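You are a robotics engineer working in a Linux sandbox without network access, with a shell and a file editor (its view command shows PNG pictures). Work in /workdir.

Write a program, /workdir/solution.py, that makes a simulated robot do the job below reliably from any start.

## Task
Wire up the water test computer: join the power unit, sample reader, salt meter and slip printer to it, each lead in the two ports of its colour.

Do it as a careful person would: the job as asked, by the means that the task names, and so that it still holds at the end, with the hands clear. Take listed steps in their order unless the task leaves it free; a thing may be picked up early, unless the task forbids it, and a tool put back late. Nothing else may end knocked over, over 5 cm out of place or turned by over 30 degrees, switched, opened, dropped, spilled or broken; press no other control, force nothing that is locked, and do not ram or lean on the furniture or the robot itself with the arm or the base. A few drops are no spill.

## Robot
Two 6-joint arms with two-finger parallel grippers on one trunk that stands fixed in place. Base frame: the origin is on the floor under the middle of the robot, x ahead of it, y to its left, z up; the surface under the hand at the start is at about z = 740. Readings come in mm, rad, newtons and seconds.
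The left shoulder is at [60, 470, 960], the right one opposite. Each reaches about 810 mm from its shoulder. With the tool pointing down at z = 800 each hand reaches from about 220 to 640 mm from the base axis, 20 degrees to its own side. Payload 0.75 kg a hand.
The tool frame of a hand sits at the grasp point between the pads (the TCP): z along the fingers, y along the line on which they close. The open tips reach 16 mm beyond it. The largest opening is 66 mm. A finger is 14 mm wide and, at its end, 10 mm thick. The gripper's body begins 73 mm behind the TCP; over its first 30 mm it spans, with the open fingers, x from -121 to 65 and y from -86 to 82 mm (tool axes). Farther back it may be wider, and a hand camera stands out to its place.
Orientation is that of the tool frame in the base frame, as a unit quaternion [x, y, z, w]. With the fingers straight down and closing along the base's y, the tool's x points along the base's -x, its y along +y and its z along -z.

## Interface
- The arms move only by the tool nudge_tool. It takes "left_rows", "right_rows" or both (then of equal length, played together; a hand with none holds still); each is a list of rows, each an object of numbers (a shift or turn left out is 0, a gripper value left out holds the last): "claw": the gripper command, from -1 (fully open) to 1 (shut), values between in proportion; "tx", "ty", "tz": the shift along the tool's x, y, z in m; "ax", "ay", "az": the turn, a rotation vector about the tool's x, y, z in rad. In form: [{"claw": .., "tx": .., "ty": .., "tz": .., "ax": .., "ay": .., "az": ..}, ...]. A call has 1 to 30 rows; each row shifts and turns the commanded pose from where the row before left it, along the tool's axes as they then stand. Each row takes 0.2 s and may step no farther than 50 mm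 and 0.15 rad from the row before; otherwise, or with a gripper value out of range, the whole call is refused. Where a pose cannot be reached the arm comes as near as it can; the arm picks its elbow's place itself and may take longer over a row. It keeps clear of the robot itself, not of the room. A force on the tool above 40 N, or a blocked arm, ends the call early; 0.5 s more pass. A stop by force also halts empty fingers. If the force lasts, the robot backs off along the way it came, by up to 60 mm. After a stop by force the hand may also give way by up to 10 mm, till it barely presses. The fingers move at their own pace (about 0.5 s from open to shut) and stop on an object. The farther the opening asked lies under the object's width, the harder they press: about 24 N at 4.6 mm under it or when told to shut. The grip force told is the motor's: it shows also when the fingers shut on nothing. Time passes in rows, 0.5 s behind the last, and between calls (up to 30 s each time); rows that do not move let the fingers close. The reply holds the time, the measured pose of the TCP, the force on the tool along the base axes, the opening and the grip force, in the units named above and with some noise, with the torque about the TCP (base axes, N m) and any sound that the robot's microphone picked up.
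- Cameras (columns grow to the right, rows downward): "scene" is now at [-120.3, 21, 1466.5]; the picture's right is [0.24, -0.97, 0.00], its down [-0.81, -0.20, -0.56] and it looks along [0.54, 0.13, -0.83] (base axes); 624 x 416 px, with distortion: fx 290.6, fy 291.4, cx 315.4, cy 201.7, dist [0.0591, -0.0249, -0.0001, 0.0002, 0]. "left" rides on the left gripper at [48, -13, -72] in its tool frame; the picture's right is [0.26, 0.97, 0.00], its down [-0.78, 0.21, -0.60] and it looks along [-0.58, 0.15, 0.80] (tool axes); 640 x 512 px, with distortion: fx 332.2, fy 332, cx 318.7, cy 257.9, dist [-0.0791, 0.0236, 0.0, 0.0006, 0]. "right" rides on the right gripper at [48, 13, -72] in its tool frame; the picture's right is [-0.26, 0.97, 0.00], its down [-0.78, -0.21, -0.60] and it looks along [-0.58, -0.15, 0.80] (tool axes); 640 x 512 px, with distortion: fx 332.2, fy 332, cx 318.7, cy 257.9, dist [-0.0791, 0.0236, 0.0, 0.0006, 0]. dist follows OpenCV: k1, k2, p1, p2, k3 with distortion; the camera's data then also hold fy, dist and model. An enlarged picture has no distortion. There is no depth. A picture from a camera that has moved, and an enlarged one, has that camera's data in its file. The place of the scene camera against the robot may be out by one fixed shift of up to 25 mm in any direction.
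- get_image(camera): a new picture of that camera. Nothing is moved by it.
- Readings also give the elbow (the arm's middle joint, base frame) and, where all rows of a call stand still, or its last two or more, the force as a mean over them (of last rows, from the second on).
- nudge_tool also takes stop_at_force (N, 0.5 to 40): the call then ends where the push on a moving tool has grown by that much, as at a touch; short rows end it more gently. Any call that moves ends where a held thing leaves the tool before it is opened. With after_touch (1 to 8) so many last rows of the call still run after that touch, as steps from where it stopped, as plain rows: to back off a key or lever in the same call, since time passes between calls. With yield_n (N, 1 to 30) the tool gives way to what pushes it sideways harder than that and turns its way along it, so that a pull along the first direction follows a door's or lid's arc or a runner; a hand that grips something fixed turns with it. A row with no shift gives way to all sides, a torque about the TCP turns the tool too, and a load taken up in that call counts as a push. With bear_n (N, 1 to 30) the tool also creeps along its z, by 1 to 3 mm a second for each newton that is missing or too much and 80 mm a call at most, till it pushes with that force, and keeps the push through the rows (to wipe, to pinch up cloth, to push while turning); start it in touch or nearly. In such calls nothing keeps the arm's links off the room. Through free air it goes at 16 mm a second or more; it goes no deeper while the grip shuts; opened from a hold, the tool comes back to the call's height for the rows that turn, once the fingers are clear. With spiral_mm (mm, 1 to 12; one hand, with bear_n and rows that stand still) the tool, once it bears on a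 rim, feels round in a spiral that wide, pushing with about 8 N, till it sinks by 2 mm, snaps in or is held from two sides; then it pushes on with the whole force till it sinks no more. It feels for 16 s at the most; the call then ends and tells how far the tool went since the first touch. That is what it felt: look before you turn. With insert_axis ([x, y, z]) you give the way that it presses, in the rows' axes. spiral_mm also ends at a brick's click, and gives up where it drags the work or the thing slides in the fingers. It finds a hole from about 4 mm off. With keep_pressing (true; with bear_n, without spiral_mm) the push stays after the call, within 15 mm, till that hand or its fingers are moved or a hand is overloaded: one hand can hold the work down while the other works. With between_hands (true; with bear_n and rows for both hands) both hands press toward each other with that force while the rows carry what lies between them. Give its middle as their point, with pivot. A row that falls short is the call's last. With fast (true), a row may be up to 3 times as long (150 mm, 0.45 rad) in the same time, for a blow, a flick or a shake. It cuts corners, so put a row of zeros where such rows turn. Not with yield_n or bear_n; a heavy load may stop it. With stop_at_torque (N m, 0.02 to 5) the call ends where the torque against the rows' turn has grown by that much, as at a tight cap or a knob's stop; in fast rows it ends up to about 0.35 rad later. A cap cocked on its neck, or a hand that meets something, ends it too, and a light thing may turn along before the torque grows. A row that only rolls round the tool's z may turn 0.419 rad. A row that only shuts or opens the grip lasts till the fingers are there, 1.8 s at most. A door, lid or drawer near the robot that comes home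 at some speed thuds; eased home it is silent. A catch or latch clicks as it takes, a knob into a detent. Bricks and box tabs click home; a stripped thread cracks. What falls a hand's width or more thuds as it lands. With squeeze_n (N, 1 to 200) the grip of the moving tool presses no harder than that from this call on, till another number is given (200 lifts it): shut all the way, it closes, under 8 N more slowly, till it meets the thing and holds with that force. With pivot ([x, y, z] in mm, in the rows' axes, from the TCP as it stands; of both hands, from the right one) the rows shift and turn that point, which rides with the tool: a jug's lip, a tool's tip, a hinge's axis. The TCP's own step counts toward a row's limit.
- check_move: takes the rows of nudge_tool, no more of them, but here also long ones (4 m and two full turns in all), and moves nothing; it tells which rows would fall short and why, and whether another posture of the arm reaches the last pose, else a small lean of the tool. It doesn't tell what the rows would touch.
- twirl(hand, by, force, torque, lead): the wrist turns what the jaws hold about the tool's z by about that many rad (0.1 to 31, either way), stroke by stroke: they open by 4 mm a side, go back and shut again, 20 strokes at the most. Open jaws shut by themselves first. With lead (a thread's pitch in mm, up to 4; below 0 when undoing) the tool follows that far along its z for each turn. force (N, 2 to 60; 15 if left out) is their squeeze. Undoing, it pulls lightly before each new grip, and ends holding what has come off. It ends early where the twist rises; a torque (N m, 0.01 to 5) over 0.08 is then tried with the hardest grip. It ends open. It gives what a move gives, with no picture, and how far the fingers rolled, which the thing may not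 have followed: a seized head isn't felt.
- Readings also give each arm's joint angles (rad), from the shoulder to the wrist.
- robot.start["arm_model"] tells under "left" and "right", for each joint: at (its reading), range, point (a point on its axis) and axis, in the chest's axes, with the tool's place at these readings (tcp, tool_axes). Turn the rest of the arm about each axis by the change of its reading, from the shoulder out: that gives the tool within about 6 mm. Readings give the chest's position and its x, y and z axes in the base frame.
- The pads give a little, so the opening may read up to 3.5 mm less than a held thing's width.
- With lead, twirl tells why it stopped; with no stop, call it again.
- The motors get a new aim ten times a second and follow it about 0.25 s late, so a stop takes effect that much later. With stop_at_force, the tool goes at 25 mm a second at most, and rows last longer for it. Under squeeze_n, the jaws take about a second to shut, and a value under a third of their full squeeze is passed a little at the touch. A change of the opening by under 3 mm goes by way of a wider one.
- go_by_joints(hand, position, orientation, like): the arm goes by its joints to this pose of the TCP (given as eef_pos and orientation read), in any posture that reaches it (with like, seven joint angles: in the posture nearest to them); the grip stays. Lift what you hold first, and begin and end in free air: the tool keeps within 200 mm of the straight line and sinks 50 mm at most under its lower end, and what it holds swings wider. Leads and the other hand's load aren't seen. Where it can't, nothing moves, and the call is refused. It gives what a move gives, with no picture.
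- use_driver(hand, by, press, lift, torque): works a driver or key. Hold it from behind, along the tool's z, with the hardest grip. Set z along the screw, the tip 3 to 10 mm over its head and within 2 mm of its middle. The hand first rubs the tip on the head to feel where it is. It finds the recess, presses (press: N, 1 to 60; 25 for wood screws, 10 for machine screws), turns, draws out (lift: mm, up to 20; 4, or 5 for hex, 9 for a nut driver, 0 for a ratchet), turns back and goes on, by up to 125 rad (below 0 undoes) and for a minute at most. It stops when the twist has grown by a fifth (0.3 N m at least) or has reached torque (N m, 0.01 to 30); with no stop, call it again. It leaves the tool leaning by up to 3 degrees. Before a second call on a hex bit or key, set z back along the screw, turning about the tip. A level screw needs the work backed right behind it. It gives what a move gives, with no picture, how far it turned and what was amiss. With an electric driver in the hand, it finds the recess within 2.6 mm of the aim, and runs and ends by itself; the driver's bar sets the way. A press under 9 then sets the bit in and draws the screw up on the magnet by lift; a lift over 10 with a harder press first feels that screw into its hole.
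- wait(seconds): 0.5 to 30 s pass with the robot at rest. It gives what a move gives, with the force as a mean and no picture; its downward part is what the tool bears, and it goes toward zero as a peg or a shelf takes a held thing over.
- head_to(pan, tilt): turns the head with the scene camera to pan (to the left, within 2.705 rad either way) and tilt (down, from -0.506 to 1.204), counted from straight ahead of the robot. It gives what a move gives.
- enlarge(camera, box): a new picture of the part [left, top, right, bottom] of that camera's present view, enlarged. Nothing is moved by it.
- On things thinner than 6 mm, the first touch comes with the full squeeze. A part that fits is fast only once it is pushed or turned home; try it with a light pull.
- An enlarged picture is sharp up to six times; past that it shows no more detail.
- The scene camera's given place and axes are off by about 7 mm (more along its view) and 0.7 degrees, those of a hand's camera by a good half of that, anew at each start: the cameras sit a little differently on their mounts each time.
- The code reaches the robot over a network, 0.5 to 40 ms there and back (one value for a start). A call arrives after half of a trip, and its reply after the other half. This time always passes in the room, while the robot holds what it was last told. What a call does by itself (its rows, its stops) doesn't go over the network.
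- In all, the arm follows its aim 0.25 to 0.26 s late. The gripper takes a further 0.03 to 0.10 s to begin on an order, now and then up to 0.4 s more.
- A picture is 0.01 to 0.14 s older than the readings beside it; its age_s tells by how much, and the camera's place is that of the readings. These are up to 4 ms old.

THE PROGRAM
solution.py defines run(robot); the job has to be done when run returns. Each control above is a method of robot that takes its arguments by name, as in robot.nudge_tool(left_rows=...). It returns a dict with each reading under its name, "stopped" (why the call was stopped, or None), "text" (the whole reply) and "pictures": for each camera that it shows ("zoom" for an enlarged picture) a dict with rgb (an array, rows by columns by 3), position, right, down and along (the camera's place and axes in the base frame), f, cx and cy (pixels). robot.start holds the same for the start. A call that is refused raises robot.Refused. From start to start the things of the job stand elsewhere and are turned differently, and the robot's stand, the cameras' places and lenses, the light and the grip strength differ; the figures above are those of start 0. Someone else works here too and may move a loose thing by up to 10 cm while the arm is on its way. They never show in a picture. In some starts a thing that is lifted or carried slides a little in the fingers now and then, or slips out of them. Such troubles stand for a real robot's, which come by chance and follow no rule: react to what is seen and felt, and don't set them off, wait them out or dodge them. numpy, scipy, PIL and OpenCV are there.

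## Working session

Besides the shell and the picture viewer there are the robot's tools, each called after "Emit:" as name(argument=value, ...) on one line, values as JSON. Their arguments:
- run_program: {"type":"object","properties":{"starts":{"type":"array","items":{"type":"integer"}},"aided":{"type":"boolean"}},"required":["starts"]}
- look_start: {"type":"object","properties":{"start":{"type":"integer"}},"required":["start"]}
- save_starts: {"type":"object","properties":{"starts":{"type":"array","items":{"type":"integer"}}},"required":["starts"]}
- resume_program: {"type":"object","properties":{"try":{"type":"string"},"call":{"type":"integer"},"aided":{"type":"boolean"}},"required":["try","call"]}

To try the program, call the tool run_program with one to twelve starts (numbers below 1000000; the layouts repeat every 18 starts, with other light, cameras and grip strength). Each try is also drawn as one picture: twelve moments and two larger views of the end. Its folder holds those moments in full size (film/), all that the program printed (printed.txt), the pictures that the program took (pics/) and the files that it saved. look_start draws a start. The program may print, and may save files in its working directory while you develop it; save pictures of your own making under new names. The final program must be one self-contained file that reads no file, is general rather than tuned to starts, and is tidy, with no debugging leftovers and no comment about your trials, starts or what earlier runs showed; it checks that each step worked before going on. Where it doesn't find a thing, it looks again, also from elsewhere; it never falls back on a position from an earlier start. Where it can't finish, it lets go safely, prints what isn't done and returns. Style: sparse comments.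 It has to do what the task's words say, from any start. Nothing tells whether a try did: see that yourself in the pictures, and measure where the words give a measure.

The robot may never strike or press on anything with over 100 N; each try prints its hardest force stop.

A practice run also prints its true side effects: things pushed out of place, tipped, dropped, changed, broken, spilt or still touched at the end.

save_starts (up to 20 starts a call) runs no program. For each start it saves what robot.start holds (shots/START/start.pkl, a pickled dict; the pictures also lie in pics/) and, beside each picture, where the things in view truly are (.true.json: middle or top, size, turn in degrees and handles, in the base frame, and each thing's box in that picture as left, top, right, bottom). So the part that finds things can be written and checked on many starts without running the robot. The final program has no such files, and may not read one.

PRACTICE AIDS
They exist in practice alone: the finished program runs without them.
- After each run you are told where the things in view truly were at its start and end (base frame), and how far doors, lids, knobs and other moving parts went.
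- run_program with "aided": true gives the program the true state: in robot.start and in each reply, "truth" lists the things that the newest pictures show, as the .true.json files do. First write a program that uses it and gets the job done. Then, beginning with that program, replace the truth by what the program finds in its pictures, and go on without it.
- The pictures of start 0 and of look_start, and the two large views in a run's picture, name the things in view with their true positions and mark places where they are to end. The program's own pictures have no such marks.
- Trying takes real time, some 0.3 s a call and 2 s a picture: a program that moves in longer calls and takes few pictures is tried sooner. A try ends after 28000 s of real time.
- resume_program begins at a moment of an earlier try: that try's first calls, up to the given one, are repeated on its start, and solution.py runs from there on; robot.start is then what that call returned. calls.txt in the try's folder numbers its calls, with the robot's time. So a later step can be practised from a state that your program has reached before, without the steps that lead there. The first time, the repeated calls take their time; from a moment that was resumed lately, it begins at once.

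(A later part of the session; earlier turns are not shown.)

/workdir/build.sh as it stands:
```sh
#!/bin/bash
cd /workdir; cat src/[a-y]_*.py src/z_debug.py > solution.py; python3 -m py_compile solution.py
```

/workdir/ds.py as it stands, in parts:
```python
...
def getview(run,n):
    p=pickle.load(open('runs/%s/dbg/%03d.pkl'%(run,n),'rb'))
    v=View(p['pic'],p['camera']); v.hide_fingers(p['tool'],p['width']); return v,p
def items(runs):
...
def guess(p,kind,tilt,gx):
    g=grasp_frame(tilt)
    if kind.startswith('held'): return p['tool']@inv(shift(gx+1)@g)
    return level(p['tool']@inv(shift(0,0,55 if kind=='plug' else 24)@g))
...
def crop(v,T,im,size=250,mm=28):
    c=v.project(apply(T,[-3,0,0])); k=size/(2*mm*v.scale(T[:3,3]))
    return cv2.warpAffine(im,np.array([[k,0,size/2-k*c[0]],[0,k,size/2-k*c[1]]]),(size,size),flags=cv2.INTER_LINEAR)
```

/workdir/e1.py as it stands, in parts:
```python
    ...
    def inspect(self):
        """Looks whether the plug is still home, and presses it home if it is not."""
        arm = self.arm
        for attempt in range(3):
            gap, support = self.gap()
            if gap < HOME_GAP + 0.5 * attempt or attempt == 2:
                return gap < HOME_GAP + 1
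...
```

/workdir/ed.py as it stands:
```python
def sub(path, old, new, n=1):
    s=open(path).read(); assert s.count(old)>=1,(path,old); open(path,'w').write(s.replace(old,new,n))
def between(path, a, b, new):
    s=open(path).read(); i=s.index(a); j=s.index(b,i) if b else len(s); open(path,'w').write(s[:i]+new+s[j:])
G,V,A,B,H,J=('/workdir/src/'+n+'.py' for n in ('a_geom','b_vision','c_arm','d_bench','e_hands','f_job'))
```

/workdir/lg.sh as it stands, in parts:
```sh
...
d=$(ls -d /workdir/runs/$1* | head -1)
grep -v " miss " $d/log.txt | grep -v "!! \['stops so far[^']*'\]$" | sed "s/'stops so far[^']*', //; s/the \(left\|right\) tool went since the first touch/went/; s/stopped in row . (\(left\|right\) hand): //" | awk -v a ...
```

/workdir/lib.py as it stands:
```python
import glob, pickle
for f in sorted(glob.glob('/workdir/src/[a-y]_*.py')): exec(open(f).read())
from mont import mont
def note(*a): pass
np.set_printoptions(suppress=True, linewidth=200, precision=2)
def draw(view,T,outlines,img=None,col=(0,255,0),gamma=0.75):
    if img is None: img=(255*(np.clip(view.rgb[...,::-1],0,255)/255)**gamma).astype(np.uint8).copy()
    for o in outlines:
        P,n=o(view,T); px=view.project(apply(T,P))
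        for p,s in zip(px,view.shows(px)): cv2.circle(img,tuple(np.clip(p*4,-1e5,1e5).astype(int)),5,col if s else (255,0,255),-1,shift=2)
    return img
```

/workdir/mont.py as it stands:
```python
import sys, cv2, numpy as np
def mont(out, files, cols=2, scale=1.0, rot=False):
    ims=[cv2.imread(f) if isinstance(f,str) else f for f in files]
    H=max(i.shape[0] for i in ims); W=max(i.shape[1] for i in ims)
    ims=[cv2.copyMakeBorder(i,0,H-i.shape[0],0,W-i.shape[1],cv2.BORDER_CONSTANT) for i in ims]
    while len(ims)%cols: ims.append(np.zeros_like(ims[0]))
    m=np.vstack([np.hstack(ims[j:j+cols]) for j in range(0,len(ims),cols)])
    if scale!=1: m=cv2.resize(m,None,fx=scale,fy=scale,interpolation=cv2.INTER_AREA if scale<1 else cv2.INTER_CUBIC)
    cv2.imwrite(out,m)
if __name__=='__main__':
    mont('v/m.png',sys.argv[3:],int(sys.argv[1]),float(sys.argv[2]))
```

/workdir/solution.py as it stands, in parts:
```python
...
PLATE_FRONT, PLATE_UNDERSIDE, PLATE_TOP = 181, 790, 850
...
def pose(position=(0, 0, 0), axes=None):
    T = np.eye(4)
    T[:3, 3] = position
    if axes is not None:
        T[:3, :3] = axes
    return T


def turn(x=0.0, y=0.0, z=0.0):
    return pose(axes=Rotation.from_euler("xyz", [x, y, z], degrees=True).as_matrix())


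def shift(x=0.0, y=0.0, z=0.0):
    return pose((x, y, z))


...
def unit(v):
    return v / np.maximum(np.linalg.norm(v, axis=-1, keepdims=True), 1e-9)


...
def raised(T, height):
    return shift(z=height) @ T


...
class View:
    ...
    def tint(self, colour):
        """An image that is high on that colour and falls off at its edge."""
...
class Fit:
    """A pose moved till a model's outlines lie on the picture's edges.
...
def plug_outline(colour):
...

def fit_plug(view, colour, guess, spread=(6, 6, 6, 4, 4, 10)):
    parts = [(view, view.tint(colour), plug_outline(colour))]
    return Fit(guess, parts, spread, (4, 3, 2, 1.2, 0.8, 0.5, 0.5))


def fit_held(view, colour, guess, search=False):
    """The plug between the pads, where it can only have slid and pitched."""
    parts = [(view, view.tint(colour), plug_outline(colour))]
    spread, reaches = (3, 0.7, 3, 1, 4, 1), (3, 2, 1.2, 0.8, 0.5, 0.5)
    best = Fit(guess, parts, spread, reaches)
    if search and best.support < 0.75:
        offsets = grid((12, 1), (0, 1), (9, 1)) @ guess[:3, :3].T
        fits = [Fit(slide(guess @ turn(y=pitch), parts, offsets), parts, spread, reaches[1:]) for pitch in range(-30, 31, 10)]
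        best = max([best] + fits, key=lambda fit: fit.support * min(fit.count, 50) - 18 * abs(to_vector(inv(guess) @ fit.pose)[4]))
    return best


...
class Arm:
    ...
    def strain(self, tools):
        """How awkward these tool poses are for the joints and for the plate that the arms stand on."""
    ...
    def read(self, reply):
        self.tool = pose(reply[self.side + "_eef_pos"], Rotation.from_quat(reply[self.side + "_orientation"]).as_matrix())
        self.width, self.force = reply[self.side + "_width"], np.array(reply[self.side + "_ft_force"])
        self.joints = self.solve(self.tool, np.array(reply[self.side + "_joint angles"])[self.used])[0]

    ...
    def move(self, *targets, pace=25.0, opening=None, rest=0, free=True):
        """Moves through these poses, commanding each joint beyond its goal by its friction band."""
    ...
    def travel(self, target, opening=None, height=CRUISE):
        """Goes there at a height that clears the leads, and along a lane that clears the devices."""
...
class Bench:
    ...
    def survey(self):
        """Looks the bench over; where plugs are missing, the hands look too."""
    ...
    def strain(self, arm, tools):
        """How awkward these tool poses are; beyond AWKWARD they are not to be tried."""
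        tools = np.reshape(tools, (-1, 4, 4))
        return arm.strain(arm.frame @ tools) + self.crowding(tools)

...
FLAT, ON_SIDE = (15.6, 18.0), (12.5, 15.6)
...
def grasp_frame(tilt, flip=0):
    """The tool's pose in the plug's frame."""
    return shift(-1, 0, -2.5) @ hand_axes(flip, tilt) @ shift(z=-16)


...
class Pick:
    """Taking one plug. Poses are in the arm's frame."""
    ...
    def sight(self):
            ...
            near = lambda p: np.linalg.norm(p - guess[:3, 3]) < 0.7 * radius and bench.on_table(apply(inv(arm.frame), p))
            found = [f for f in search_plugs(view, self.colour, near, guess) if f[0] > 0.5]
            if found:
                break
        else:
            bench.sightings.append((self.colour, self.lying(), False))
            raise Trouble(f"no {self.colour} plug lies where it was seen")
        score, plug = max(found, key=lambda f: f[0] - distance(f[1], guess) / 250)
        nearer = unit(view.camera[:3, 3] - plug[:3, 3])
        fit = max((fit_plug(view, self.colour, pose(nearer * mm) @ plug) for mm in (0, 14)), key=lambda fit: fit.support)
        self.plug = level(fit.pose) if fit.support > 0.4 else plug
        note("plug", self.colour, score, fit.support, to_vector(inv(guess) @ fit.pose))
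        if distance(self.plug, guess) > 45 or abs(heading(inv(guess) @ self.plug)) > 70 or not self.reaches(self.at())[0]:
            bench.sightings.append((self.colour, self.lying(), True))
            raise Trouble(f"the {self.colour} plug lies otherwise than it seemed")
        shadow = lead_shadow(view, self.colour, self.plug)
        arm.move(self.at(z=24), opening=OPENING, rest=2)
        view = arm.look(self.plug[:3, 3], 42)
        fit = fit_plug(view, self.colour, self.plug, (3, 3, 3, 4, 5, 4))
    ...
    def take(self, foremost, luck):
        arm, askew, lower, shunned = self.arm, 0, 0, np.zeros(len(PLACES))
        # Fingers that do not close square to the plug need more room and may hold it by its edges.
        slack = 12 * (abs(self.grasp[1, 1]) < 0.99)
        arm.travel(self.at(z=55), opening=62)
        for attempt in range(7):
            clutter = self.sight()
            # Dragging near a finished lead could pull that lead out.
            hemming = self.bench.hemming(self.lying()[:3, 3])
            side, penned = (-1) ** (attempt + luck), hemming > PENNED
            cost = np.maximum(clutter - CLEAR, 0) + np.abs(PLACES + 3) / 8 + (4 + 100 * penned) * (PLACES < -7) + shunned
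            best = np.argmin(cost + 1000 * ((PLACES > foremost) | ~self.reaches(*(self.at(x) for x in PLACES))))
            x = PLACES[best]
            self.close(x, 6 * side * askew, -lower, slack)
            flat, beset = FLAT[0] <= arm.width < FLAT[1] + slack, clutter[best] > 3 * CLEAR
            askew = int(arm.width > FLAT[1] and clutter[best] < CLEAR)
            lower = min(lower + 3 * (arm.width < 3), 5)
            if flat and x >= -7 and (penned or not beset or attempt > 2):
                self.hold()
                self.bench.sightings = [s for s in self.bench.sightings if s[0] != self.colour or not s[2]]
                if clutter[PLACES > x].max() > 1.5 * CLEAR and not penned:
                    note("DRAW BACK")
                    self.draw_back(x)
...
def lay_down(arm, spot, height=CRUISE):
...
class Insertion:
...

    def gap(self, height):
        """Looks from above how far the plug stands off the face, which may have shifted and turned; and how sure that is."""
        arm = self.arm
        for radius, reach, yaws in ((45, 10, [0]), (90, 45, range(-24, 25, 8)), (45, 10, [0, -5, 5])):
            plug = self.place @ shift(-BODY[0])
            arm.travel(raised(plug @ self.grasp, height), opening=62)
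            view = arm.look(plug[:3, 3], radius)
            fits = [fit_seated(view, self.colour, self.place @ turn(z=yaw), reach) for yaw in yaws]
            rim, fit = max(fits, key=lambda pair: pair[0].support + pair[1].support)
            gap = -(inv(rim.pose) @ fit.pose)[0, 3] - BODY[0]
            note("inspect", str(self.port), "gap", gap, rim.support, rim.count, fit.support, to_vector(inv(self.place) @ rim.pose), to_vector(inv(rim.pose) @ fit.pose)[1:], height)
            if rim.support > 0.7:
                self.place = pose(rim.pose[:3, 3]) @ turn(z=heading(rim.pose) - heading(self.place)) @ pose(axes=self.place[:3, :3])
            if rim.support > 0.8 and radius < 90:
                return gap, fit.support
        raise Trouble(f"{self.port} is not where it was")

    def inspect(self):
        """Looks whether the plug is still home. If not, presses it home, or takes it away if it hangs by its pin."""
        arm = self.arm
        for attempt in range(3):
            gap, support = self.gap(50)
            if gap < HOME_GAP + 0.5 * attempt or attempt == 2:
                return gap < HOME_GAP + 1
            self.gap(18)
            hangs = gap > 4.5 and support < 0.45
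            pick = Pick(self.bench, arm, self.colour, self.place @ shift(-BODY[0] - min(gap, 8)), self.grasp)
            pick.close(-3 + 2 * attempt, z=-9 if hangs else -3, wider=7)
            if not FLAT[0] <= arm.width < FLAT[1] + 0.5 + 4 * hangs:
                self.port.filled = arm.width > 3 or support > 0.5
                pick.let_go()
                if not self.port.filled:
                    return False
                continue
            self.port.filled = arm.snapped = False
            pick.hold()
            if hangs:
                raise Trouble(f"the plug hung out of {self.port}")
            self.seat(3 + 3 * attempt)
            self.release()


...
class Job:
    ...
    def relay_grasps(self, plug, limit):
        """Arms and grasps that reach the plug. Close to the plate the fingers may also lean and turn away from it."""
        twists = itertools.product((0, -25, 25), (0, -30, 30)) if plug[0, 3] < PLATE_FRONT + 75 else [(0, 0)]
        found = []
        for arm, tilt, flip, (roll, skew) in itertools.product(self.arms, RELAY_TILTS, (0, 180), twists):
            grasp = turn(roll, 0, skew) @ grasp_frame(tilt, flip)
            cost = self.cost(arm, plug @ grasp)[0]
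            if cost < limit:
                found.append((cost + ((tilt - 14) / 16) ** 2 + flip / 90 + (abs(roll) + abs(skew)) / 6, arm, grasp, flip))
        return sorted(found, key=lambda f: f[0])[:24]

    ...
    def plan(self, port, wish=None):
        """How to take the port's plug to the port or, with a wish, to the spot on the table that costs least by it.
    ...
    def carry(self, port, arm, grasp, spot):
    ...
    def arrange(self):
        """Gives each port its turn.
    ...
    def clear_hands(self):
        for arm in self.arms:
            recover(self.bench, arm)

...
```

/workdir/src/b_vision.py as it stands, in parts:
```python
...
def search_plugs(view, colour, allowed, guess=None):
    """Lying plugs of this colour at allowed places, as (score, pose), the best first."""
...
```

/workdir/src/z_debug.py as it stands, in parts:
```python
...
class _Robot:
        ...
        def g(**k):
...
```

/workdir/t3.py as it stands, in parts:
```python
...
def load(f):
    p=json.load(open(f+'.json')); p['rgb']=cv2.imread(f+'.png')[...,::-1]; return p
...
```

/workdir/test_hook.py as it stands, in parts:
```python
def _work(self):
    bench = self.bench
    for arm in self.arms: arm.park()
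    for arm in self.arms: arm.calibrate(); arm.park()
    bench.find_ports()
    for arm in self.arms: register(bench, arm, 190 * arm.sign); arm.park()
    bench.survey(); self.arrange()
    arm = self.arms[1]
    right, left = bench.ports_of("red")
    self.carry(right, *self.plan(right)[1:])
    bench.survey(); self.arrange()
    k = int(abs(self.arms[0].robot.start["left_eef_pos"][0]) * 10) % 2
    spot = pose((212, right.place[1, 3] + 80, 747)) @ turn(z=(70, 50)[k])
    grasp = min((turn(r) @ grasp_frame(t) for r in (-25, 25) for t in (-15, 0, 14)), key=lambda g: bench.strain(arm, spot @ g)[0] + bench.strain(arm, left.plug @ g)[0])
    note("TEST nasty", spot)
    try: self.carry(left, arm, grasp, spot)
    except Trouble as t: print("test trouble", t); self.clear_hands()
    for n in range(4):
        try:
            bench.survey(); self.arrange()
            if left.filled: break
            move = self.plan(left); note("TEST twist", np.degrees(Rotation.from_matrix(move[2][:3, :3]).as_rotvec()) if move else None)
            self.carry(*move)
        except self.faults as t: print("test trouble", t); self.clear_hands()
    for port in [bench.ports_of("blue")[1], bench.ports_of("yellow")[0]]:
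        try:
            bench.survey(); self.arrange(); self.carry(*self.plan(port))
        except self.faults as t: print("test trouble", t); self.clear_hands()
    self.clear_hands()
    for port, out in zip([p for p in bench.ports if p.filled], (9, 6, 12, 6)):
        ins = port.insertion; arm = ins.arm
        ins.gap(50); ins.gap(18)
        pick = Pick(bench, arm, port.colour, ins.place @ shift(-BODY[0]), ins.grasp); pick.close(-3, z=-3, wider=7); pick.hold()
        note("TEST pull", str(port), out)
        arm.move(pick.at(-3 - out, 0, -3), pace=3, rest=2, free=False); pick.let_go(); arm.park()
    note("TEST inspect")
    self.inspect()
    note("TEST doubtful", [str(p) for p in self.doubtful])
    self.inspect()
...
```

```bash
cd /workdir; python3 - <<'E'
from ed import *
sub(H,'''        nearer = unit(view.camera[:3, 3] - plug[:3, 3])
        fit = max((fit_plug(view, self.colour, pose(nearer * mm) @ plug) for mm in (0, 14)), key=lambda fit: fit.support)
''','''        fit = fit_plug(view, self.colour, plug, (6, 6, 6, 4, 4, 10))
''')
between(V,'def fit_plug(','def fit_held(','''def fit_plug(view, colour, guess, spread):
    """A lying plug. Its top face alone looks like a whole plug farther off, so a nearer start is tried too."""
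    parts = [(view, view.tint(colour), plug_outline(colour))]
    nearer = pose(12 * unit(view.camera[:3, 3] - guess[:3, 3])) @ guess
    first, second = (Fit(start, parts, spread, (4, 3, 2, 1.2, 0.8, 0.5, 0.5)) for start in (guess, nearer))
    return second if second.support > first.support + 0.06 else first


''')
sub(H,'''        slack = 12 * (abs(self.grasp[1, 1]) < 0.99)
''','''        skew, _, roll = np.abs(self.grasp[:3, 1])
''')
sub(H,'''-lower, slack)
            flat, beset = FLAT[0] <= arm.width < FLAT[1] + slack, clutter''','''-lower, 24 * skew)
            flat, beset = FLAT[0] <= arm.width < FLAT[1] + 24 * skew + 12 * roll, clutter''')
sub(J,'''        twists = itertools.product((0, -25, 25), (0, -30, 30)) if plug[0, 3] < PLATE_FRONT + 75 else [(0, 0)]
''','''        twists = [(0, 0)] + [(-25, 0), (25, 0), (0, -30), (0, 30)] * int(plug[0, 3] < PLATE_FRONT + 75)
''')
sub(J,"Close to the plate the fingers may also lean and turn away from it.","Close to the plate the fingers may also lean or turn away from it.")
sub(H,'''    def gap(self, height):''','''    def gap(self, back=0, height=50):''')
sub(H,'''            arm.travel(raised(plug @ self.grasp, height), opening=62)
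''','''            stand = plug @ shift(-back) @ self.grasp
            arm.travel(raised(stand, 50), opening=62)
            if back:
                arm.move(raised(stand, height))
''')
sub(H,'self.gap(50)','self.gap()')
sub(H,'self.gap(18)','self.gap(14, 18)')
s=open('test_hook.py').read().replace('ins.gap(50); ins.gap(18)','ins.gap(); ins.gap(14, 18)').replace('(9, 6, 12, 6)','(7.5, 7, 8, 7.5)')
s=s.replace('''    self.carry(right, *self.plan(right)[1:])
    bench.survey(); self.arrange()
''','''    while not right.filled:
        try: self.carry(right, *self.plan(right)[1:])
        except Trouble as t: print("test trouble", t); self.clear_hands()
        bench.survey(); self.arrange()
''').replace('''    grasp = min((turn(r) @ grasp_frame(t) for r in (-25, 25) for t in (-15, 0, 14)), key=lambda g: bench.strain(arm, spot @ g)[0] + bench.strain(arm, left.plug @ g)[0])
''','''    grasp = grasp_frame(0)
''').replace('''    try: self.carry(left, arm, grasp, spot)
''','''    try:
        Pick(bench, arm, "red", arm.frame @ left.plug, grasp).take(5, 0)
        lay_down(arm, spot @ turn(x=25) )
''').replace("(70, 50)[k]","(70, 55)[k]").replace("+ 80, 747))","+ 70, 749))")
open('test_hook.py','w').write(s)
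E
cat > t35.py <<'E'
from ds import *
import os
runs=sorted(os.path.basename(d) for d in glob.glob('runs/02[34]_*'))
k=0;N=0
for run,n,kind,col,tilt,gx in items(runs):
    if kind!='plug2': continue
    v,p=getview(run,n); g=guess(p,kind,tilt,gx); parts=[(v,v.tint(col),plug_outline(col))]
    a=Fit(g,parts,(3,3,3,4,5,4),(4,3,2,1.2,.8,.5,.5)); b=fit_plug(v,col,g,(3,3,3,4,5,4)); N+=1
    if b.support>a.support+1e-6: print(run,n,col,round(a.support,2),round(b.support,2),(a.pose-g)[:3,3].round(1),(b.pose-g)[:3,3].round(1))
print(N)
E
python3 t35.py; ./build.sh; cat test_hook.py >> solution.py; python3 -m py_compile solution.py; grep -n "x=25" -B8 test_hook.py
```

```text
023_start105 6 red 0.06 0.24 [ 0.7 -0.3  1.1] [-9.2  1.2  9.8]
023_start92 8 red 0.39 0.73 [-3.7 -2.7 -1.1] [-8.9 -2.7  0.3]
023_start92 18 blue 0.13 0.37 [-3.   0.2 -2.1] [-8.7  0.5  8.9]
023_start96 6 red 0.61 0.81 [-1.2  1.3 -3.7] [-4.9  1.  -2.9]
023_start97 81 yellow 0.91 0.98 [-1.5 -1.   0.3] [-1.5 -0.8  0.7]
023_start97 131 red 0.83 0.99 [-1.6 -3.3  1.7] [-2.4 -3.3  2.9]
024_start107 60 blue 0.4 0.64 [-3.7  2.1 -2.3] [-8.9  2.6  0.1]
024_start108 4 red 0.6 0.87 [ 0.2 -0.4 -2.9] [-3.6 -0.3  2.3]
024_start110 27 blue 0.16 0.97 [-1.4  0.1 -2.4] [-4.1  4.2 -1.1]
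024_start123 29 black 0.72 0.8 [-1.9  2.4  1.4] [-2.5  1.7  2.6]
024_start123 39 black 0.56 0.72 [-2.9  1.9 -2.1] [-6.4  0.7 -0.6]
024_start99 25 yellow 0.92 0.99 [-1.9 -2.9  2.3] [-2.2 -2.8  3. ]
024_start99 65 blue 0.52 0.99 [-3.7  3.  -3.9] [-6.6  3.6 -3.4]
137
13-        except Trouble as t: print("test trouble", t); self.clear_hands()
14-        bench.survey(); self.arrange()
15-    k = int(abs(self.arms[0].robot.start["left_eef_pos"][0]) * 10) % 2
16-    spot = pose((212, right.place[1, 3] + 70, 749)) @ turn(z=(70, 55)[k])
17-    grasp = grasp_frame(0)
18-    note("TEST nasty", spot)
19-    try:
20-        Pick(bench, arm, "red", arm.frame @ left.plug, grasp).take(5, 0)
21:        lay_down(arm, spot @ turn(x=25) )
```

Emit:
run_program(starts=[110,96,108])

```text
start 110: the program ran to its end; ended at 544 s after 413 calls; force stops 3, the hardest at 46 N; side effects: none; picture: runs/027_start110/film.png
truly, at the start (base frame, mm): blue lead middle [210.0, 312.0, 743.0]; blue plug middle [324.0, 399.0, 747.0], turned -85.0 degrees; blue plug middle [336.0, 245.0, 747.0], turned -85.0 degrees; black lead middle [239.0, 22.0, 744.0]; black plug middle [367.0, 87.0, 747.0], turned -96.0 degrees; black plug middle [351.0, -66.0, 747.0], turned -95.0 degrees; yellow lead middle [255.0, -72.0, 743.0]; yellow plug middle [388.0, -16.0, 747.0], turned -99.0 degrees; yellow plug middle [363.0, -168.0, 747.0], turned -99.0 degrees; red lead middle [249.0, -307.0, 743.0]; red plug middle [370.0, -227.0, 747.0], turned -89.0 degrees; red plug middle [373.0, -381.0, 747.0], turned -89.0 degrees; test computer middle [552.0, 9.0, 877.0], turned -90.0 degrees; sample reader middle [543.0, 245.0, 791.0], turned -87.0 degrees; salt meter middle [528.0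, -221.0, 780.0], turned -93.0 degrees
truly, at the end (base frame, mm): blue lead middle [210.0, 312.0, 743.0]; blue plug middle [324.0, 399.0, 747.0], turned -85.0 degrees; blue plug middle [336.0, 245.0, 747.0], turned -85.0 degrees; black lead middle [239.0, -27.0, 744.0]; black plug middle [367.0, 86.0, 747.0], turned -83.0 degrees; black plug middle [336.0, -161.0, 748.0], turned -106.0 degrees; yellow lead middle [303.0, -247.0, 751.0]; yellow plug middle [376.0, -150.0, 747.0], turned -103.0 degrees; yellow plug middle [447.0, -368.0, 780.0], turned -96.0 degrees; red lead middle [278.0, -220.0, 748.0]; red plug middle [429.0, -204.0, 780.0], turned -97.0 degrees; red plug middle [315.0, -118.0, 748.0], turned 121.0 degrees; reagent tablet box middle [300.0, 690.0, 748.0], turned 7.0 degrees; power unit middle [534.0, 417.0, 783.0], turned -81.0 degrees; slip printer middle [536.0, -376.0, 805.0], turned -96.0 degrees; sample reader middle [543.0, 245.0, 791.0], turned -87.0 degrees
truly, parts that move: white mailer right inner wall turns from 90 (shut) to 0 (open) degrees: 0 at the start, 0 to 0 on the way, 0 at the end
test trouble the red plug lies otherwise than it seemed
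test trouble the plug did not snap into the red port of the salt meter
test trouble the right arm was stopped: stopped in row 1 (right hand): the force on the tool passed its limit at 45 N (the readings are from after the stop); the commanded pose is now the measured one
test trouble the right arm was stopped: stopped in row 2 (right hand): the force on the tool passed its limit at 46 N (the readings are from after the stop); the commanded pose is now the measured one
test trouble the blue plug lies otherwise than it seemed
Trouble: the red port of the salt meter is not where it was.
Not done: no plug is surely home in the black port of the power unit, the black port of the computer, the blue port of the sample reader, the blue port of the computer, the red port of the computer, the yellow port of the computer.

start 96: the program crashed; ended at 131 s after 90 calls; force stops 0; side effects: none; picture: runs/027_start96/film.png
truly, at the start (base frame, mm): blue lead middle [269.0, 285.0, 744.0]; blue plug middle [389.0, 363.0, 747.0], turned -90.0 degrees; blue plug middle [389.0, 209.0, 747.0], turned -89.0 degrees; black lead middle [326.0, 200.0, 743.0]; black plug middle [464.0, 236.0, 747.0], turned -108.0 degrees; black plug middle [417.0, 90.0, 747.0], turned -108.0 degrees; yellow lead middle [332.0, -41.0, 743.0]; yellow plug middle [452.0, 41.0, 747.0], turned -88.0 degrees; yellow plug middle [457.0, -113.0, 747.0], turned -88.0 degrees; red lead middle [275.0, -259.0, 743.0]; red plug middle [396.0, -178.0, 747.0], turned -88.0 degrees; red plug middle [400.0, -332.0, 747.0], turned -88.0 degrees; salt meter middle [582.0, -177.0, 780.0], turned -91.0 degrees; test computer middle [590.0, 48.0, 877.0], turned -85.0 degrees; slip printer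 middle [580.0, -324.0, 805.0], turned -91.0 degrees
truly, at the end (base frame, mm): blue lead middle [269.0, 285.0, 744.0]; blue plug middle [389.0, 363.0, 747.0], turned -90.0 degrees; blue plug middle [389.0, 209.0, 747.0], turned -89.0 degrees; black lead middle [326.0, 200.0, 743.0]; black plug middle [464.0, 236.0, 747.0], turned -108.0 degrees; black plug middle [417.0, 90.0, 747.0], turned -108.0 degrees; yellow lead middle [332.0, -41.0, 743.0]; yellow plug middle [452.0, 41.0, 747.0], turned -88.0 degrees; yellow plug middle [457.0, -113.0, 747.0], turned -88.0 degrees; red lead middle [287.0, -165.0, 724.0]; red plug middle [206.0, -151.0, 555.0], turned 6.0 degrees; red plug middle [494.0, -176.0, 780.0], turned -91.0 degrees; power unit middle [582.0, 454.0, 783.0], turned -67.0 degrees; reagent tablet box middle [350.0, 740.0, 748.0], turned 7.0 degrees; slip printer middle [580.0, -324.0, 805.0], turned -91.0 degrees; sample reader middle [598.0, 287.0, 791.0], turned -86.0 degrees
test trouble the right arm fell short

Traceback (most recent call last):
  File "solution.py", line 1798, in run
    try: _run(_Robot(robot))
         ~~~~^^^^^^^^^^^^^^^
  File "solution.py", line 1705, in run
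    job.work()
    ~~~~~~~~^^
  File "solution.py", line 1829, in _work
    move = self.plan(left); note("TEST twist", np.degrees(Rotation.from_matrix(move[2][:3, :3]).as_rotvec()) if move else None)
  File "solution.py", line 1511, in plan
    ways = [] if wish else [(cost[0], arm, grasp, None) for cost, arm, grasp in self.direct_ways(plug[None], port)
                                                                                                 ~~~~^^^^^^
TypeError: 'NoneType' object is not subscriptable

start 108: the program ran to its end; ended at 511 s after 400 calls; force stops 0; side effects: none; picture: runs/027_start108/film.png
truly, at the start (base frame, mm): blue lead middle [258.0, 400.0, 743.0]; blue plug middle [399.0, 420.0, 747.0], turned -115.0 degrees; blue plug middle [335.0, 280.0, 747.0], turned -115.0 degrees; black lead middle [325.0, 88.0, 743.0]; black plug middle [395.0, 211.0, 747.0], turned -60.0 degrees; black plug middle [469.0, 77.0, 747.0], turned -66.0 degrees; yellow lead middle [286.0, 43.0, 744.0]; yellow plug middle [386.0, 149.0, 747.0], turned -75.0 degrees; yellow plug middle [424.0, -1.0, 747.0], turned -76.0 degrees; red lead middle [306.0, -227.0, 743.0]; red plug middle [431.0, -154.0, 747.0], turned -92.0 degrees; red plug middle [426.0, -308.0, 747.0], turned -92.0 degrees; salt meter middle [605.0, -172.0, 780.0], turned -90.0 degrees; test computer middle [605.0, 50.0, 877.0], turned -90.0 degrees; slip printer middle [601.0, -317.0, 805.0], turned -87.0 degrees; sample reader middle [578.0, 295.0, 791.0], turned -90.0 degrees
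truly, at the end (base frame, mm): blue lead middle [318.0, 340.0, 751.0]; blue plug middle [488.0, 295.0, 780.0], turned -90.0 degrees; blue plug middle [335.0, 277.0, 747.0], turned -103.0 degrees; black lead middle [326.0, 86.0, 743.0]; black plug middle [395.0, 211.0, 747.0], turned -60.0 degrees; black plug middle [468.0, 76.0, 747.0], turned -59.0 degrees; yellow lead middle [392.0, -162.0, 750.0]; yellow plug middle [403.0, 59.0, 747.0], turned -15.0 degrees; yellow plug middle [512.0, -319.0, 780.0], turned -89.0 degrees; red lead middle [408.0, -50.0, 758.0]; red plug middle [517.0, 81.0, 780.0], turned -89.0 degrees; red plug middle [517.0, -172.0, 780.0], turned -91.0 degrees; power unit middle [575.0, 454.0, 783.0], turned -83.0 degrees; reagent tablet box middle [350.0, 740.0, 748.0], turned 7.0 degrees; sample reader middle [578.0, 295.0, 791.0], turned -90.0 degrees; slip printer middle [601.0, -316.0, 805.0], turned -88.0 degrees
truly, parts that move: white mailer right inner wall turns from 90 (shut) to 0 (open) degrees: 0 at the start, 0 to 0 on the way, 0 at the end
Not done: no plug is surely home in the black port of the power unit, the black port of the computer, the blue port of the computer, the yellow port of the computer.
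```

```bash
cd /workdir; cat > lf.sh <<'E'
#!/bin/bash
# lf.sh run from to [extra regex to drop]
awk -v a=${2:-0} -v b=${3:-99999} '{ if ($0 ~ /^#/) {n=substr($1,2)+0}; if (n>=a && n<=b) print }' /workdir/runs/$1/log.txt | grep -v -E "^#[0-9]+ p[0-9]+ (front|calibration|stand|ports|${4:-zzz}) " | sed "s/(the readings.*//; s/'stops so far[^']*', //; s/the //g; s/stopped in row . (\(left\|right\) hand): force on tool passed its limit at/STOP/" | cut -c1-${W:-130}
E
chmod +x lf.sh; ./lf.sh 027_start110 40 150 "loose"
```

```text
#44 p2 plan red port of salt meter <359 -388 747 y0> right tilt 14.00 cost 1.93 spot None 
#46 p3 plug red 0.87 0.71 [14.6 -3.8 -8.8 -1.2 0.6 3.7]
test trouble red plug lies otherwise than it seemed
#53 p3 plan red port of salt meter <374 -392 747 y3> right tilt 20.00 cost 7.05 spot None 
#55 p4 register right [7.6 12.6 0.9] 0.95
#57 p5 plug red 0.87 0.72 [-2.6 -0.4 -7.0 -1.3 1.1 -0.1]
#59 p6 plug2 [0.0 0.0 0.0 1.7 -0.6 0.0] 0.75 clutter (15, 21, 20, 9, 5, 6, 7, 6, 6, 4, 2, 0, 0, 0)
#61 p6 miss [-0.9 0.5 1.5]
#63 p6 grip -3.00 0 17.40
#65 p7 held [-9.8 -0.1 6.2 0.2 1.1 0.5] 0.81 67
#66 p8 port [-1.7 -1.3 1.3 -0.0 -0.2 0.3] 0.96 76
#68 p9 held [0.1 0.1 -0.2 0.0 -0.5 0.5] 0.96 66 0.32
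#68 p9 near [1.8 -1.8 -0.5 -0.0 0.2 -0.2] 0.94 82 tip [-19.9 2.2 1.2 -0.1 -0.5 0.4]
#70 p10 held [0.1 0.0 -0.2 -0.0 -0.5 0.4] 0.75 67 0.27
#70 p10 near [-0.2 -0.4 0.7 0.0 0.5 0.7] 0.97 66 tip [-7.0 0.8 -1.6 0.2 -0.4 -0.8]
#72 p11 held [0.4 0.0 -0.6 0.0 0.1 0.4] 0.65 66 0.82
#72 p11 near [0.3 -0.5 0.4 -0.0 0.1 -0.1] 1.00 29 tip [-0.7 0.6 -0.3 0.3 -0.4 -0.1]
#73 p11 enter [2.2 0.1 -0.2] [-11.6 -8.9 2.3]
#74 p11 enter [5.1 -0.3 -1.4] [-13.0 -11.6 3.1]
#75 p11 enter [7.7 -0.9 -1.3] [-11.2 -8.4 6.7]
#76 p12 held [0.1 0.1 -0.2 0.1 -1.2 0.3] 0.76 67 0.50
#76 p12 near [0.2 -0.5 -0.1 -0.0 0.1 0.0] 1.00 24 tip [7.5 -0.4 -1.2 -0.1 0.1 -0.3]
#77 p12 seat [9.3 -0.3 -1.2] [-15.1 -10.7 7.5] False
#78 p12 seat [10.7 -0.2 -1.1] [-19.6 -12.3 7.6] False
#79 p12 seat [11.3 -0.3 -1.2] [-19.0 -12.3 10.0] False
#80 p12 seat [13.0 -0.3 -1.1] [-22.7 -12.6 10.0] False
#81 p12 seat [13.8 0.0 -1.3] [-23.2 -12.7 10.7] False
#82 p12 seat [15.1 0.8 -1.1] [-23.9 -13.2 11.1] False
#83 p12 seat [16.5 1.5 -1.2] [-23.1 -12.6 9.3] False
#84 p12 seat [16.6 1.6 -1.4] [-25.9 -14.3 12.4] False
#85 p12 seat [17.7 1.8 -1.4] [-28.1 -12.5 16.6] False
#86 p12 seat [18.2 2.0 -1.4] [-22.6 -10.1 10.1] False
#87 p12 seat [20.9 3.1 -1.3] [-24.3 -12.3 9.8] False
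#87 p12 BACK OUT
#90 p13 held [0.1 0.2 -0.4 0.2 -1.9 -0.6] 0.97 66 0.62
#90 p13 near [4.9 4.7 -0.3 0.0 -1.0 -0.3] 0.95 76 tip [-27.5 -3.3 0.6 -0.1 1.2 0.7]
#92 p14 held [0.2 0.2 -0.4 0.2 -1.9 -0.5] 0.76 67 0.52
#92 p14 near [0.1 -1.3 0.0 0.0 0.4 0.2] 0.97 56 tip [-8.0 0.6 0.7 -0.0 -0.3 -0.3]
#94 p15 held [0.2 0.2 -0.5 0.2 -1.7 -0.5] 0.70 66 0.42
#94 p15 near [0.3 -0.2 0.2 0.0 0.2 -0.1] 1.00 28 tip [-0.9 -0.1 1.0 0.1 -0.4 -0.2]
#95 p15 enter [2.6 0.2 -0.2] [-10.2 -8.4 2.7]
#96 p15 enter [3.9 -0.4 -1.4] [-10.7 -8.1 3.6]
#97 p15 enter [6.2 -0.5 -1.4] [-13.2 -9.1 7.2]
#98 p15 enter [9.2 -0.7 -1.2] [-14.7 -10.7 7.6]
#99 p16 held [0.1 0.3 -0.3 -0.0 -2.1 -0.3] 0.66 66 0.81
#99 p16 near [0.4 -0.8 0.2 -0.0 0.1 0.1] 1.00 23 tip [8.8 0.0 -1.3 0.0 0.0 -0.3]
#100 p16 seat [10.3 0.0 -1.5] [-18.3 -11.9 8.0] False
#101 p16 seat [11.4 -0.3 -1.5] [-17.2 -8.9 13.0] False
#102 p16 seat [12.5 0.1 -1.5] [-17.0 -9.7 11.4] False
#103 p16 seat [12.8 0.1 -1.6] [-23.0 -14.5 14.2] False
#104 p16 seat [12.9 -0.2 -1.7] [-28.4 -13.9 18.6] False
#105 p16 seat [14.3 0.4 -1.6] [-23.9 -12.4 12.6] False
#106 p16 seat [15.2 0.7 -1.8] [-25.1 -13.5 11.7] False
#107 p16 seat [16.9 1.5 -1.7] [-25.5 -12.7 13.3] False
#108 p16 seat [18.0 1.7 -1.6] [-27.8 -12.9 14.5] False
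#109 p16 seat [18.7 2.0 -1.7] [-27.6 -12.2 14.7] False
#110 p16 seat [21.9 2.9 -1.6] [-26.0 -11.8 12.8] False
#110 p16 BACK OUT
#113 p17 held [0.2 0.2 -0.4 0.1 -2.3 -0.8] 0.97 67 0.78
#113 p17 near [3.1 3.5 -0.4 0.0 -0.7 -0.0] 0.95 76 tip [-25.6 -2.6 -0.5 -0.1 0.9 0.3]
#115 p18 held [0.1 0.3 -0.5 0.2 -2.2 -0.7] 0.78 67 0.70
#115 p18 near [0.2 -0.8 0.1 0.0 0.5 0.2] 0.97 53 tip [-8.6 0.1 1.5 0.0 -0.6 -0.2]
#117 p19 held [0.2 0.3 -0.5 0.2 -2.4 -0.7] 0.71 66 0.73
#117 p19 near [0.6 -0.6 0.2 0.0 0.0 0.0] 0.88 44 tip [-1.3 -0.8 -0.4 -0.1 0.0 -0.1]
#118 p19 enter [3.1 0.0 -1.4] [-10.7 -8.5 1.4]
#119 p19 enter [4.6 0.0 -1.4] [-13.3 -9.5 0.7]
#120 p19 enter [8.4 -0.3 -1.5] [-13.2 -8.9 7.1]
#121 p20 held [0.2 0.3 -0.4 0.1 -2.5 -0.5] 0.67 66 0.88
#121 p20 near [0.5 -0.5 0.0 0.0 0.1 0.1] 1.00 23 tip [7.9 0.1 -1.5 -0.1 0.2 -0.6]
#122 p20 seat [10.0 0.2 -1.5] [-19.6 -13.7 9.6] False
#123 p20 seat [11.4 0.1 -1.7] [-23.2 -13.6 12.0] False
#124 p20 seat [12.4 -0.0 -1.7] [-24.8 -15.6 14.4] False
#125 p20 seat [13.9 0.8 -1.7] [-25.5 -14.9 11.3] False
#126 p20 seat [15.2 1.5 -1.8] [-25.2 -13.0 11.3] False
#127 p20 seat [16.4 1.9 -1.6] [-24.6 -13.1 12.0] False
#128 p20 seat [17.6 2.6 -1.6] [-25.1 -12.6 11.6] False
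#129 p20 seat [17.9 2.7 -1.7] [-24.6 -13.3 12.3] False
#130 p20 seat [19.6 3.2 -1.7] [-26.1 -13.6 11.7] False
#130 p20 BACK OUT
test trouble plug did not snap into red port of salt meter
#135 p20 !! ['STOP 40 N 
#140 p20 PORT MOVED red port of salt meter <450 -219 780 y0>
#141 p20 plan red port of salt meter <362 -228 747 y-27> right tilt 32.00 cost 0.39 spot None 
#143 p21 register right [7.2 12.7 1.1] 0.94
#145 p22 plug red 0.65 0.63 [8.4 -10.9 -11.1 -3.9 2.2 -1.1]
#147 p23 plug2 [0.0 0.0 0.0 -0.7 1.9 0.0] 0.64 clutter (174, 112, 49, 28, 24, 21, 13, 5, 0, 0, 0, 0, 0, 0)
#149 p23 miss [-0.0 1.2 -0.9]
#150 p23 grip 1.00 0 17.30
```

```bash
cd /workdir; grep "front edge" runs/027_start110/log.txt | head -3; cat > t36.py <<'E'
from ds import *
import sys
ims=[]
for run,n,col,tilt,kind in [('027_start110',5,'red',20,'plug'),('027_start110',6,'red',20,'plug2'),('027_start110',22,'red',32,'plug'),('024_start110',23,'blue',14,'plug2')]:
    v,p=getview(run,n); g=guess(p,kind,tilt,0)
    if kind=='plug': g=max(search_plugs(v,col,lambda q:np.linalg.norm(q-g[:3,3])<49,g),key=lambda f:f[0])[1]
    f=fit_plug(v,col,g,(6,6,6,4,4,10))
    t=v.tint(col); t=np.clip(t*255/np.percentile(t,99.5),0,255).astype(np.uint8)
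    ims+=[crop(v,f.pose,draw(v,f.pose,[plug_outline(col)]),390,30),crop(v,f.pose,cv2.cvtColor(t,8),390,30)]
    print(f.support,f.count)
mont('v/m.png',ims,4,1)
E
python3 t36.py
```

```text
#66 p8 front edge 14.81
#153 p25 front edge 5.09
#384 p71 front edge 8.39
0.7205297705752901 116
0.7545806211493038 114
0.6264891259218284 113
0.12409429750655931 115
```

View /workdir/v/m.png

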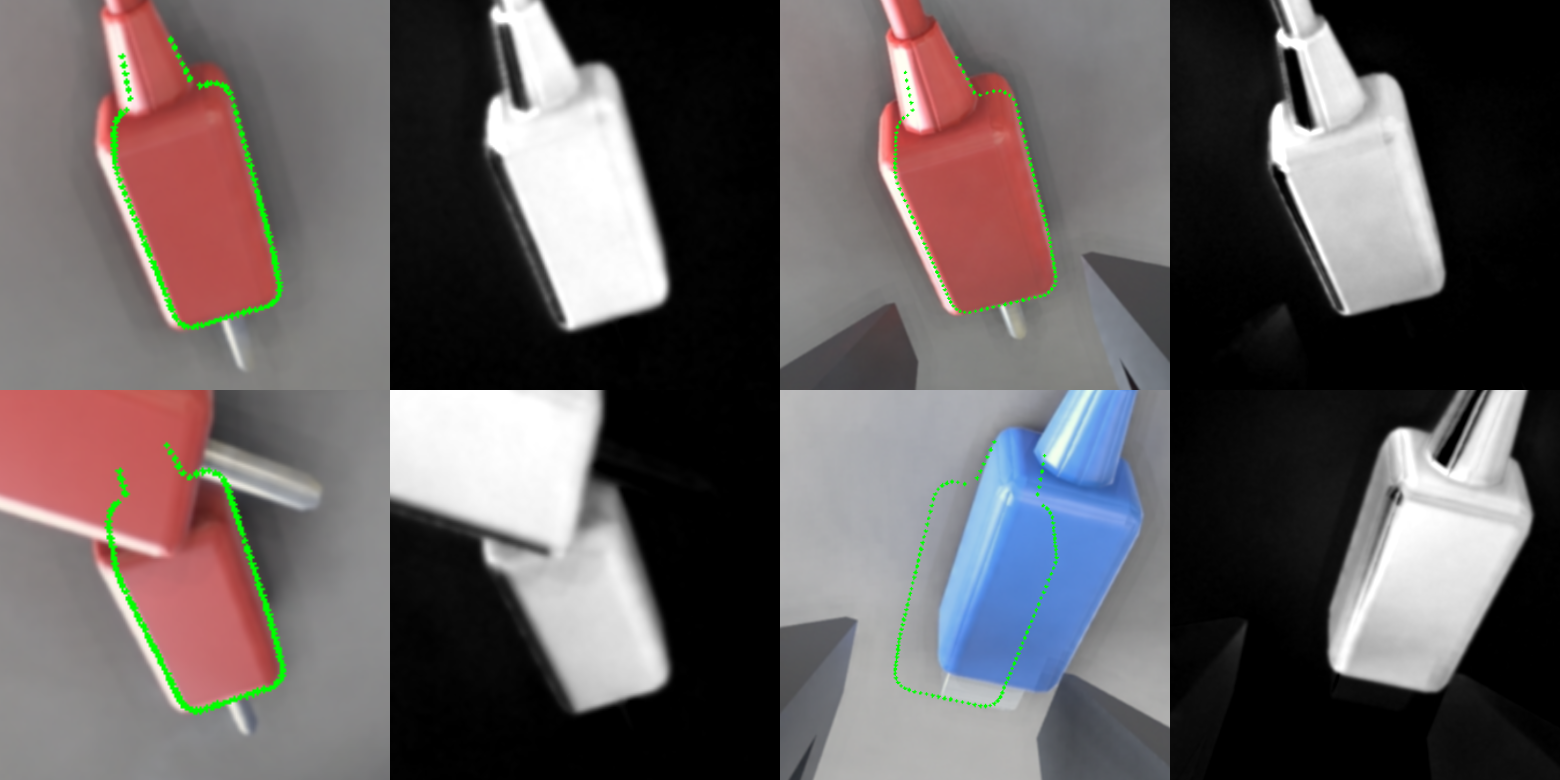

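```bash
cd /workdir; ./lf.sh 027_start110 130 215 "near|held|enter|seat|loose bla|loose blu|loose yel|plug2"; python3 - <<'E'
from lib import *
R=pickle.load(open('runs/027_start110/rec.pkl','rb'))['rec']
for r in R:
    if 130<=r['n']<=145: print(r['n'],r['side'],len(r['rows']),r['tool0'][:3,3],r['command'][:3,3],r['tool'][:3,3],r['force'],r['width'],bool(r['stopped']))
ims=[cv2.resize(cv2.imread(f'/workdir/runs/027_start110/dbg/{n:03d}.jpg'),(400,320)) for n in (21,22,23)]
f=sorted(glob.glob('runs/027_start110/dbg/s1[34]*.pkl')); print(f)
ims+=[cv2.resize(pickle.load(open(f[-1],'rb'))['rgb'][...,::-1],(480,320))]
cv2.imwrite('/workdir/v/m.png',np.hstack(ims))
E
```

```text
#130 p20 BACK OUT
test trouble plug did not snap into red port of salt meter
#135 p20 !! ['STOP 40 N 
#140 p20 PORT MOVED red port of salt meter <450 -219 780 y0>
#140 p20 loose black ((0.94, <357 82 747 y-6>), (0.87, <340 -72 747 y-6>), (0.25, <429 -544 747 y135>))
#140 p20 loose blue ((0.95, <316 394 747 y3>), (0.95, <327 240 747 y3>))
#140 p20 loose red ((0.73, <335 -217 747 y23>), (0.72, <362 -228 747 y-27>))
#140 p20 loose yellow ((0.93, <351 -173 747 y-9>), (0.92, <377 -20 747 y-9>))
#141 p20 plan red port of salt meter <362 -228 747 y-27> right tilt 32.00 cost 0.39 spot None 
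#143 p21 register right [7.2 12.7 1.1] 0.94
#145 p22 plug red 0.65 0.63 [8.4 -10.9 -11.1 -3.9 2.2 -1.1]
#149 p23 miss [-0.0 1.2 -0.9]
#150 p23 grip 1.00 0 17.30
#153 p25 port [-4.7 -3.6 -2.7 -0.0 0.8 0.1] 0.97 88
#167 p29 !! ['heard: snap']
#175 p29 loose black ((0.94, <357 82 747 y-6>), (0.87, <341 -71 747 y-6>), (0.21, <429 -544 747 y135>))
#175 p29 loose blue ((0.95, <316 394 747 y3>), (0.95, <327 240 747 y3>))
#175 p29 loose red ((0.96, <329 -255 747 y21>))
#175 p29 loose yellow ((0.93, <351 -173 747 y-9>), (0.92, <377 -20 747 y-9>))
#175 p29 TEST nasty <212 -149 749 y70>
#177 p30 plug red 0.91 0.87 [6.5 -2.5 -1.1 2.3 -1.5 3.5]
#181 p31 miss [0.8 0.6 1.0]
#182 p31 grip -3.00 0 17.10
#191 p31 loose black ((0.93, <357 82 747 y-6>), (0.86, <340 -71 747 y-6>), (0.22, <429 -544 747 y135>))
#191 p31 loose blue ((0.95, <316 394 747 y3>), (0.95, <327 240 747 y3>))
#201 p35 loose red ((0.82, <213 -144 747 y117>))
#201 p35 loose yellow ((0.93, <356 -173 747 y-12>), (0.92, <377 -20 747 y-9>))
#202 p35 plan red port of computer <213 -144 747 y117> right tilt 14.00 cost 20.56 spot <328 30 747 y18> 
#202 p35 TEST twist [4.4 162.3 36.0]
#204 p36 plug red 0.94 0.93 [-2.6 4.1 2.0 -0.4 -4.9 -1.9]
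#208 p37 miss [1.0 1.0 1.9]
#210 p37 grip -19.00 0 0.00
#214 p38 plug red 0.94 0.92 [2.5 1.7 -2.7 -1.1 -0.7 3.5]
130 right 3 [ 452.7 -209.4  789. ] [ 462.66 -209.49  787.83] [ 454.3 -208.9  789. ] [-26.1, -13.6, 11.7] 16.8 False
131 right 14 [ 454.3 -208.9  789. ] [ 430.08 -206.62  799.84] [ 429.8 -209.3  787.5] [11.0, 9.9, -5.8] 16.8 False
132 left 1 [287.  479.8 981.4] [283.85 479.86 980.84] [287.2 480.6 982.8] [-0.7, 0.1, -0.2] 34.0 False
133 right 12 [ 429.8 -209.3  787.5] [ 338.8  -206.19  795.85] [ 338.2 -208.9  786.8] [7.9, 9.1, -6.9] 16.8 False
134 right 3 [ 338.2 -208.9  786.8] [ 335.09 -210.63  762.28] [ 338.4 -208.6  770. ] [-3.1, -0.4, 13.7] 16.8 False
135 right 3 [ 338.4 -208.6  770. ] [ 340.43 -207.43  753.45] [ 341.9 -205.8  769. ] [-3.1, -3.7, 2.9] 17.2 True
136 right 1 [ 341.9 -205.8  769. ] [ 341.9 -205.8  769. ] [ 341.8 -205.3  769.2] [-0.8, 2.6, -0.1] 34.1 False
137 right 12 [ 341.8 -205.3  769.2] [ 286.9  -480.03  982.91] [ 283.7 -476.5  975.3] [1.6, 0.9, -8.0] 34.1 False
142 right 10 [ 283.7 -476.5  975.3] [ 364.34 -204.77  815.28] [ 366.6 -214.4  819. ] [-7.6, -7.0, 3.8] 66.0 False
144 right 5 [ 366.6 -214.4  819. ] [ 361.71 -209.77  814.07] [ 362.3 -211.3  815.3] [-5.8, -9.5, 3.3] 62.2 False
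['runs/027_start110/dbg/s138.pkl', 'runs/027_start110/dbg/s139.pkl', 'runs/027_start110/dbg/s140.pkl']
```

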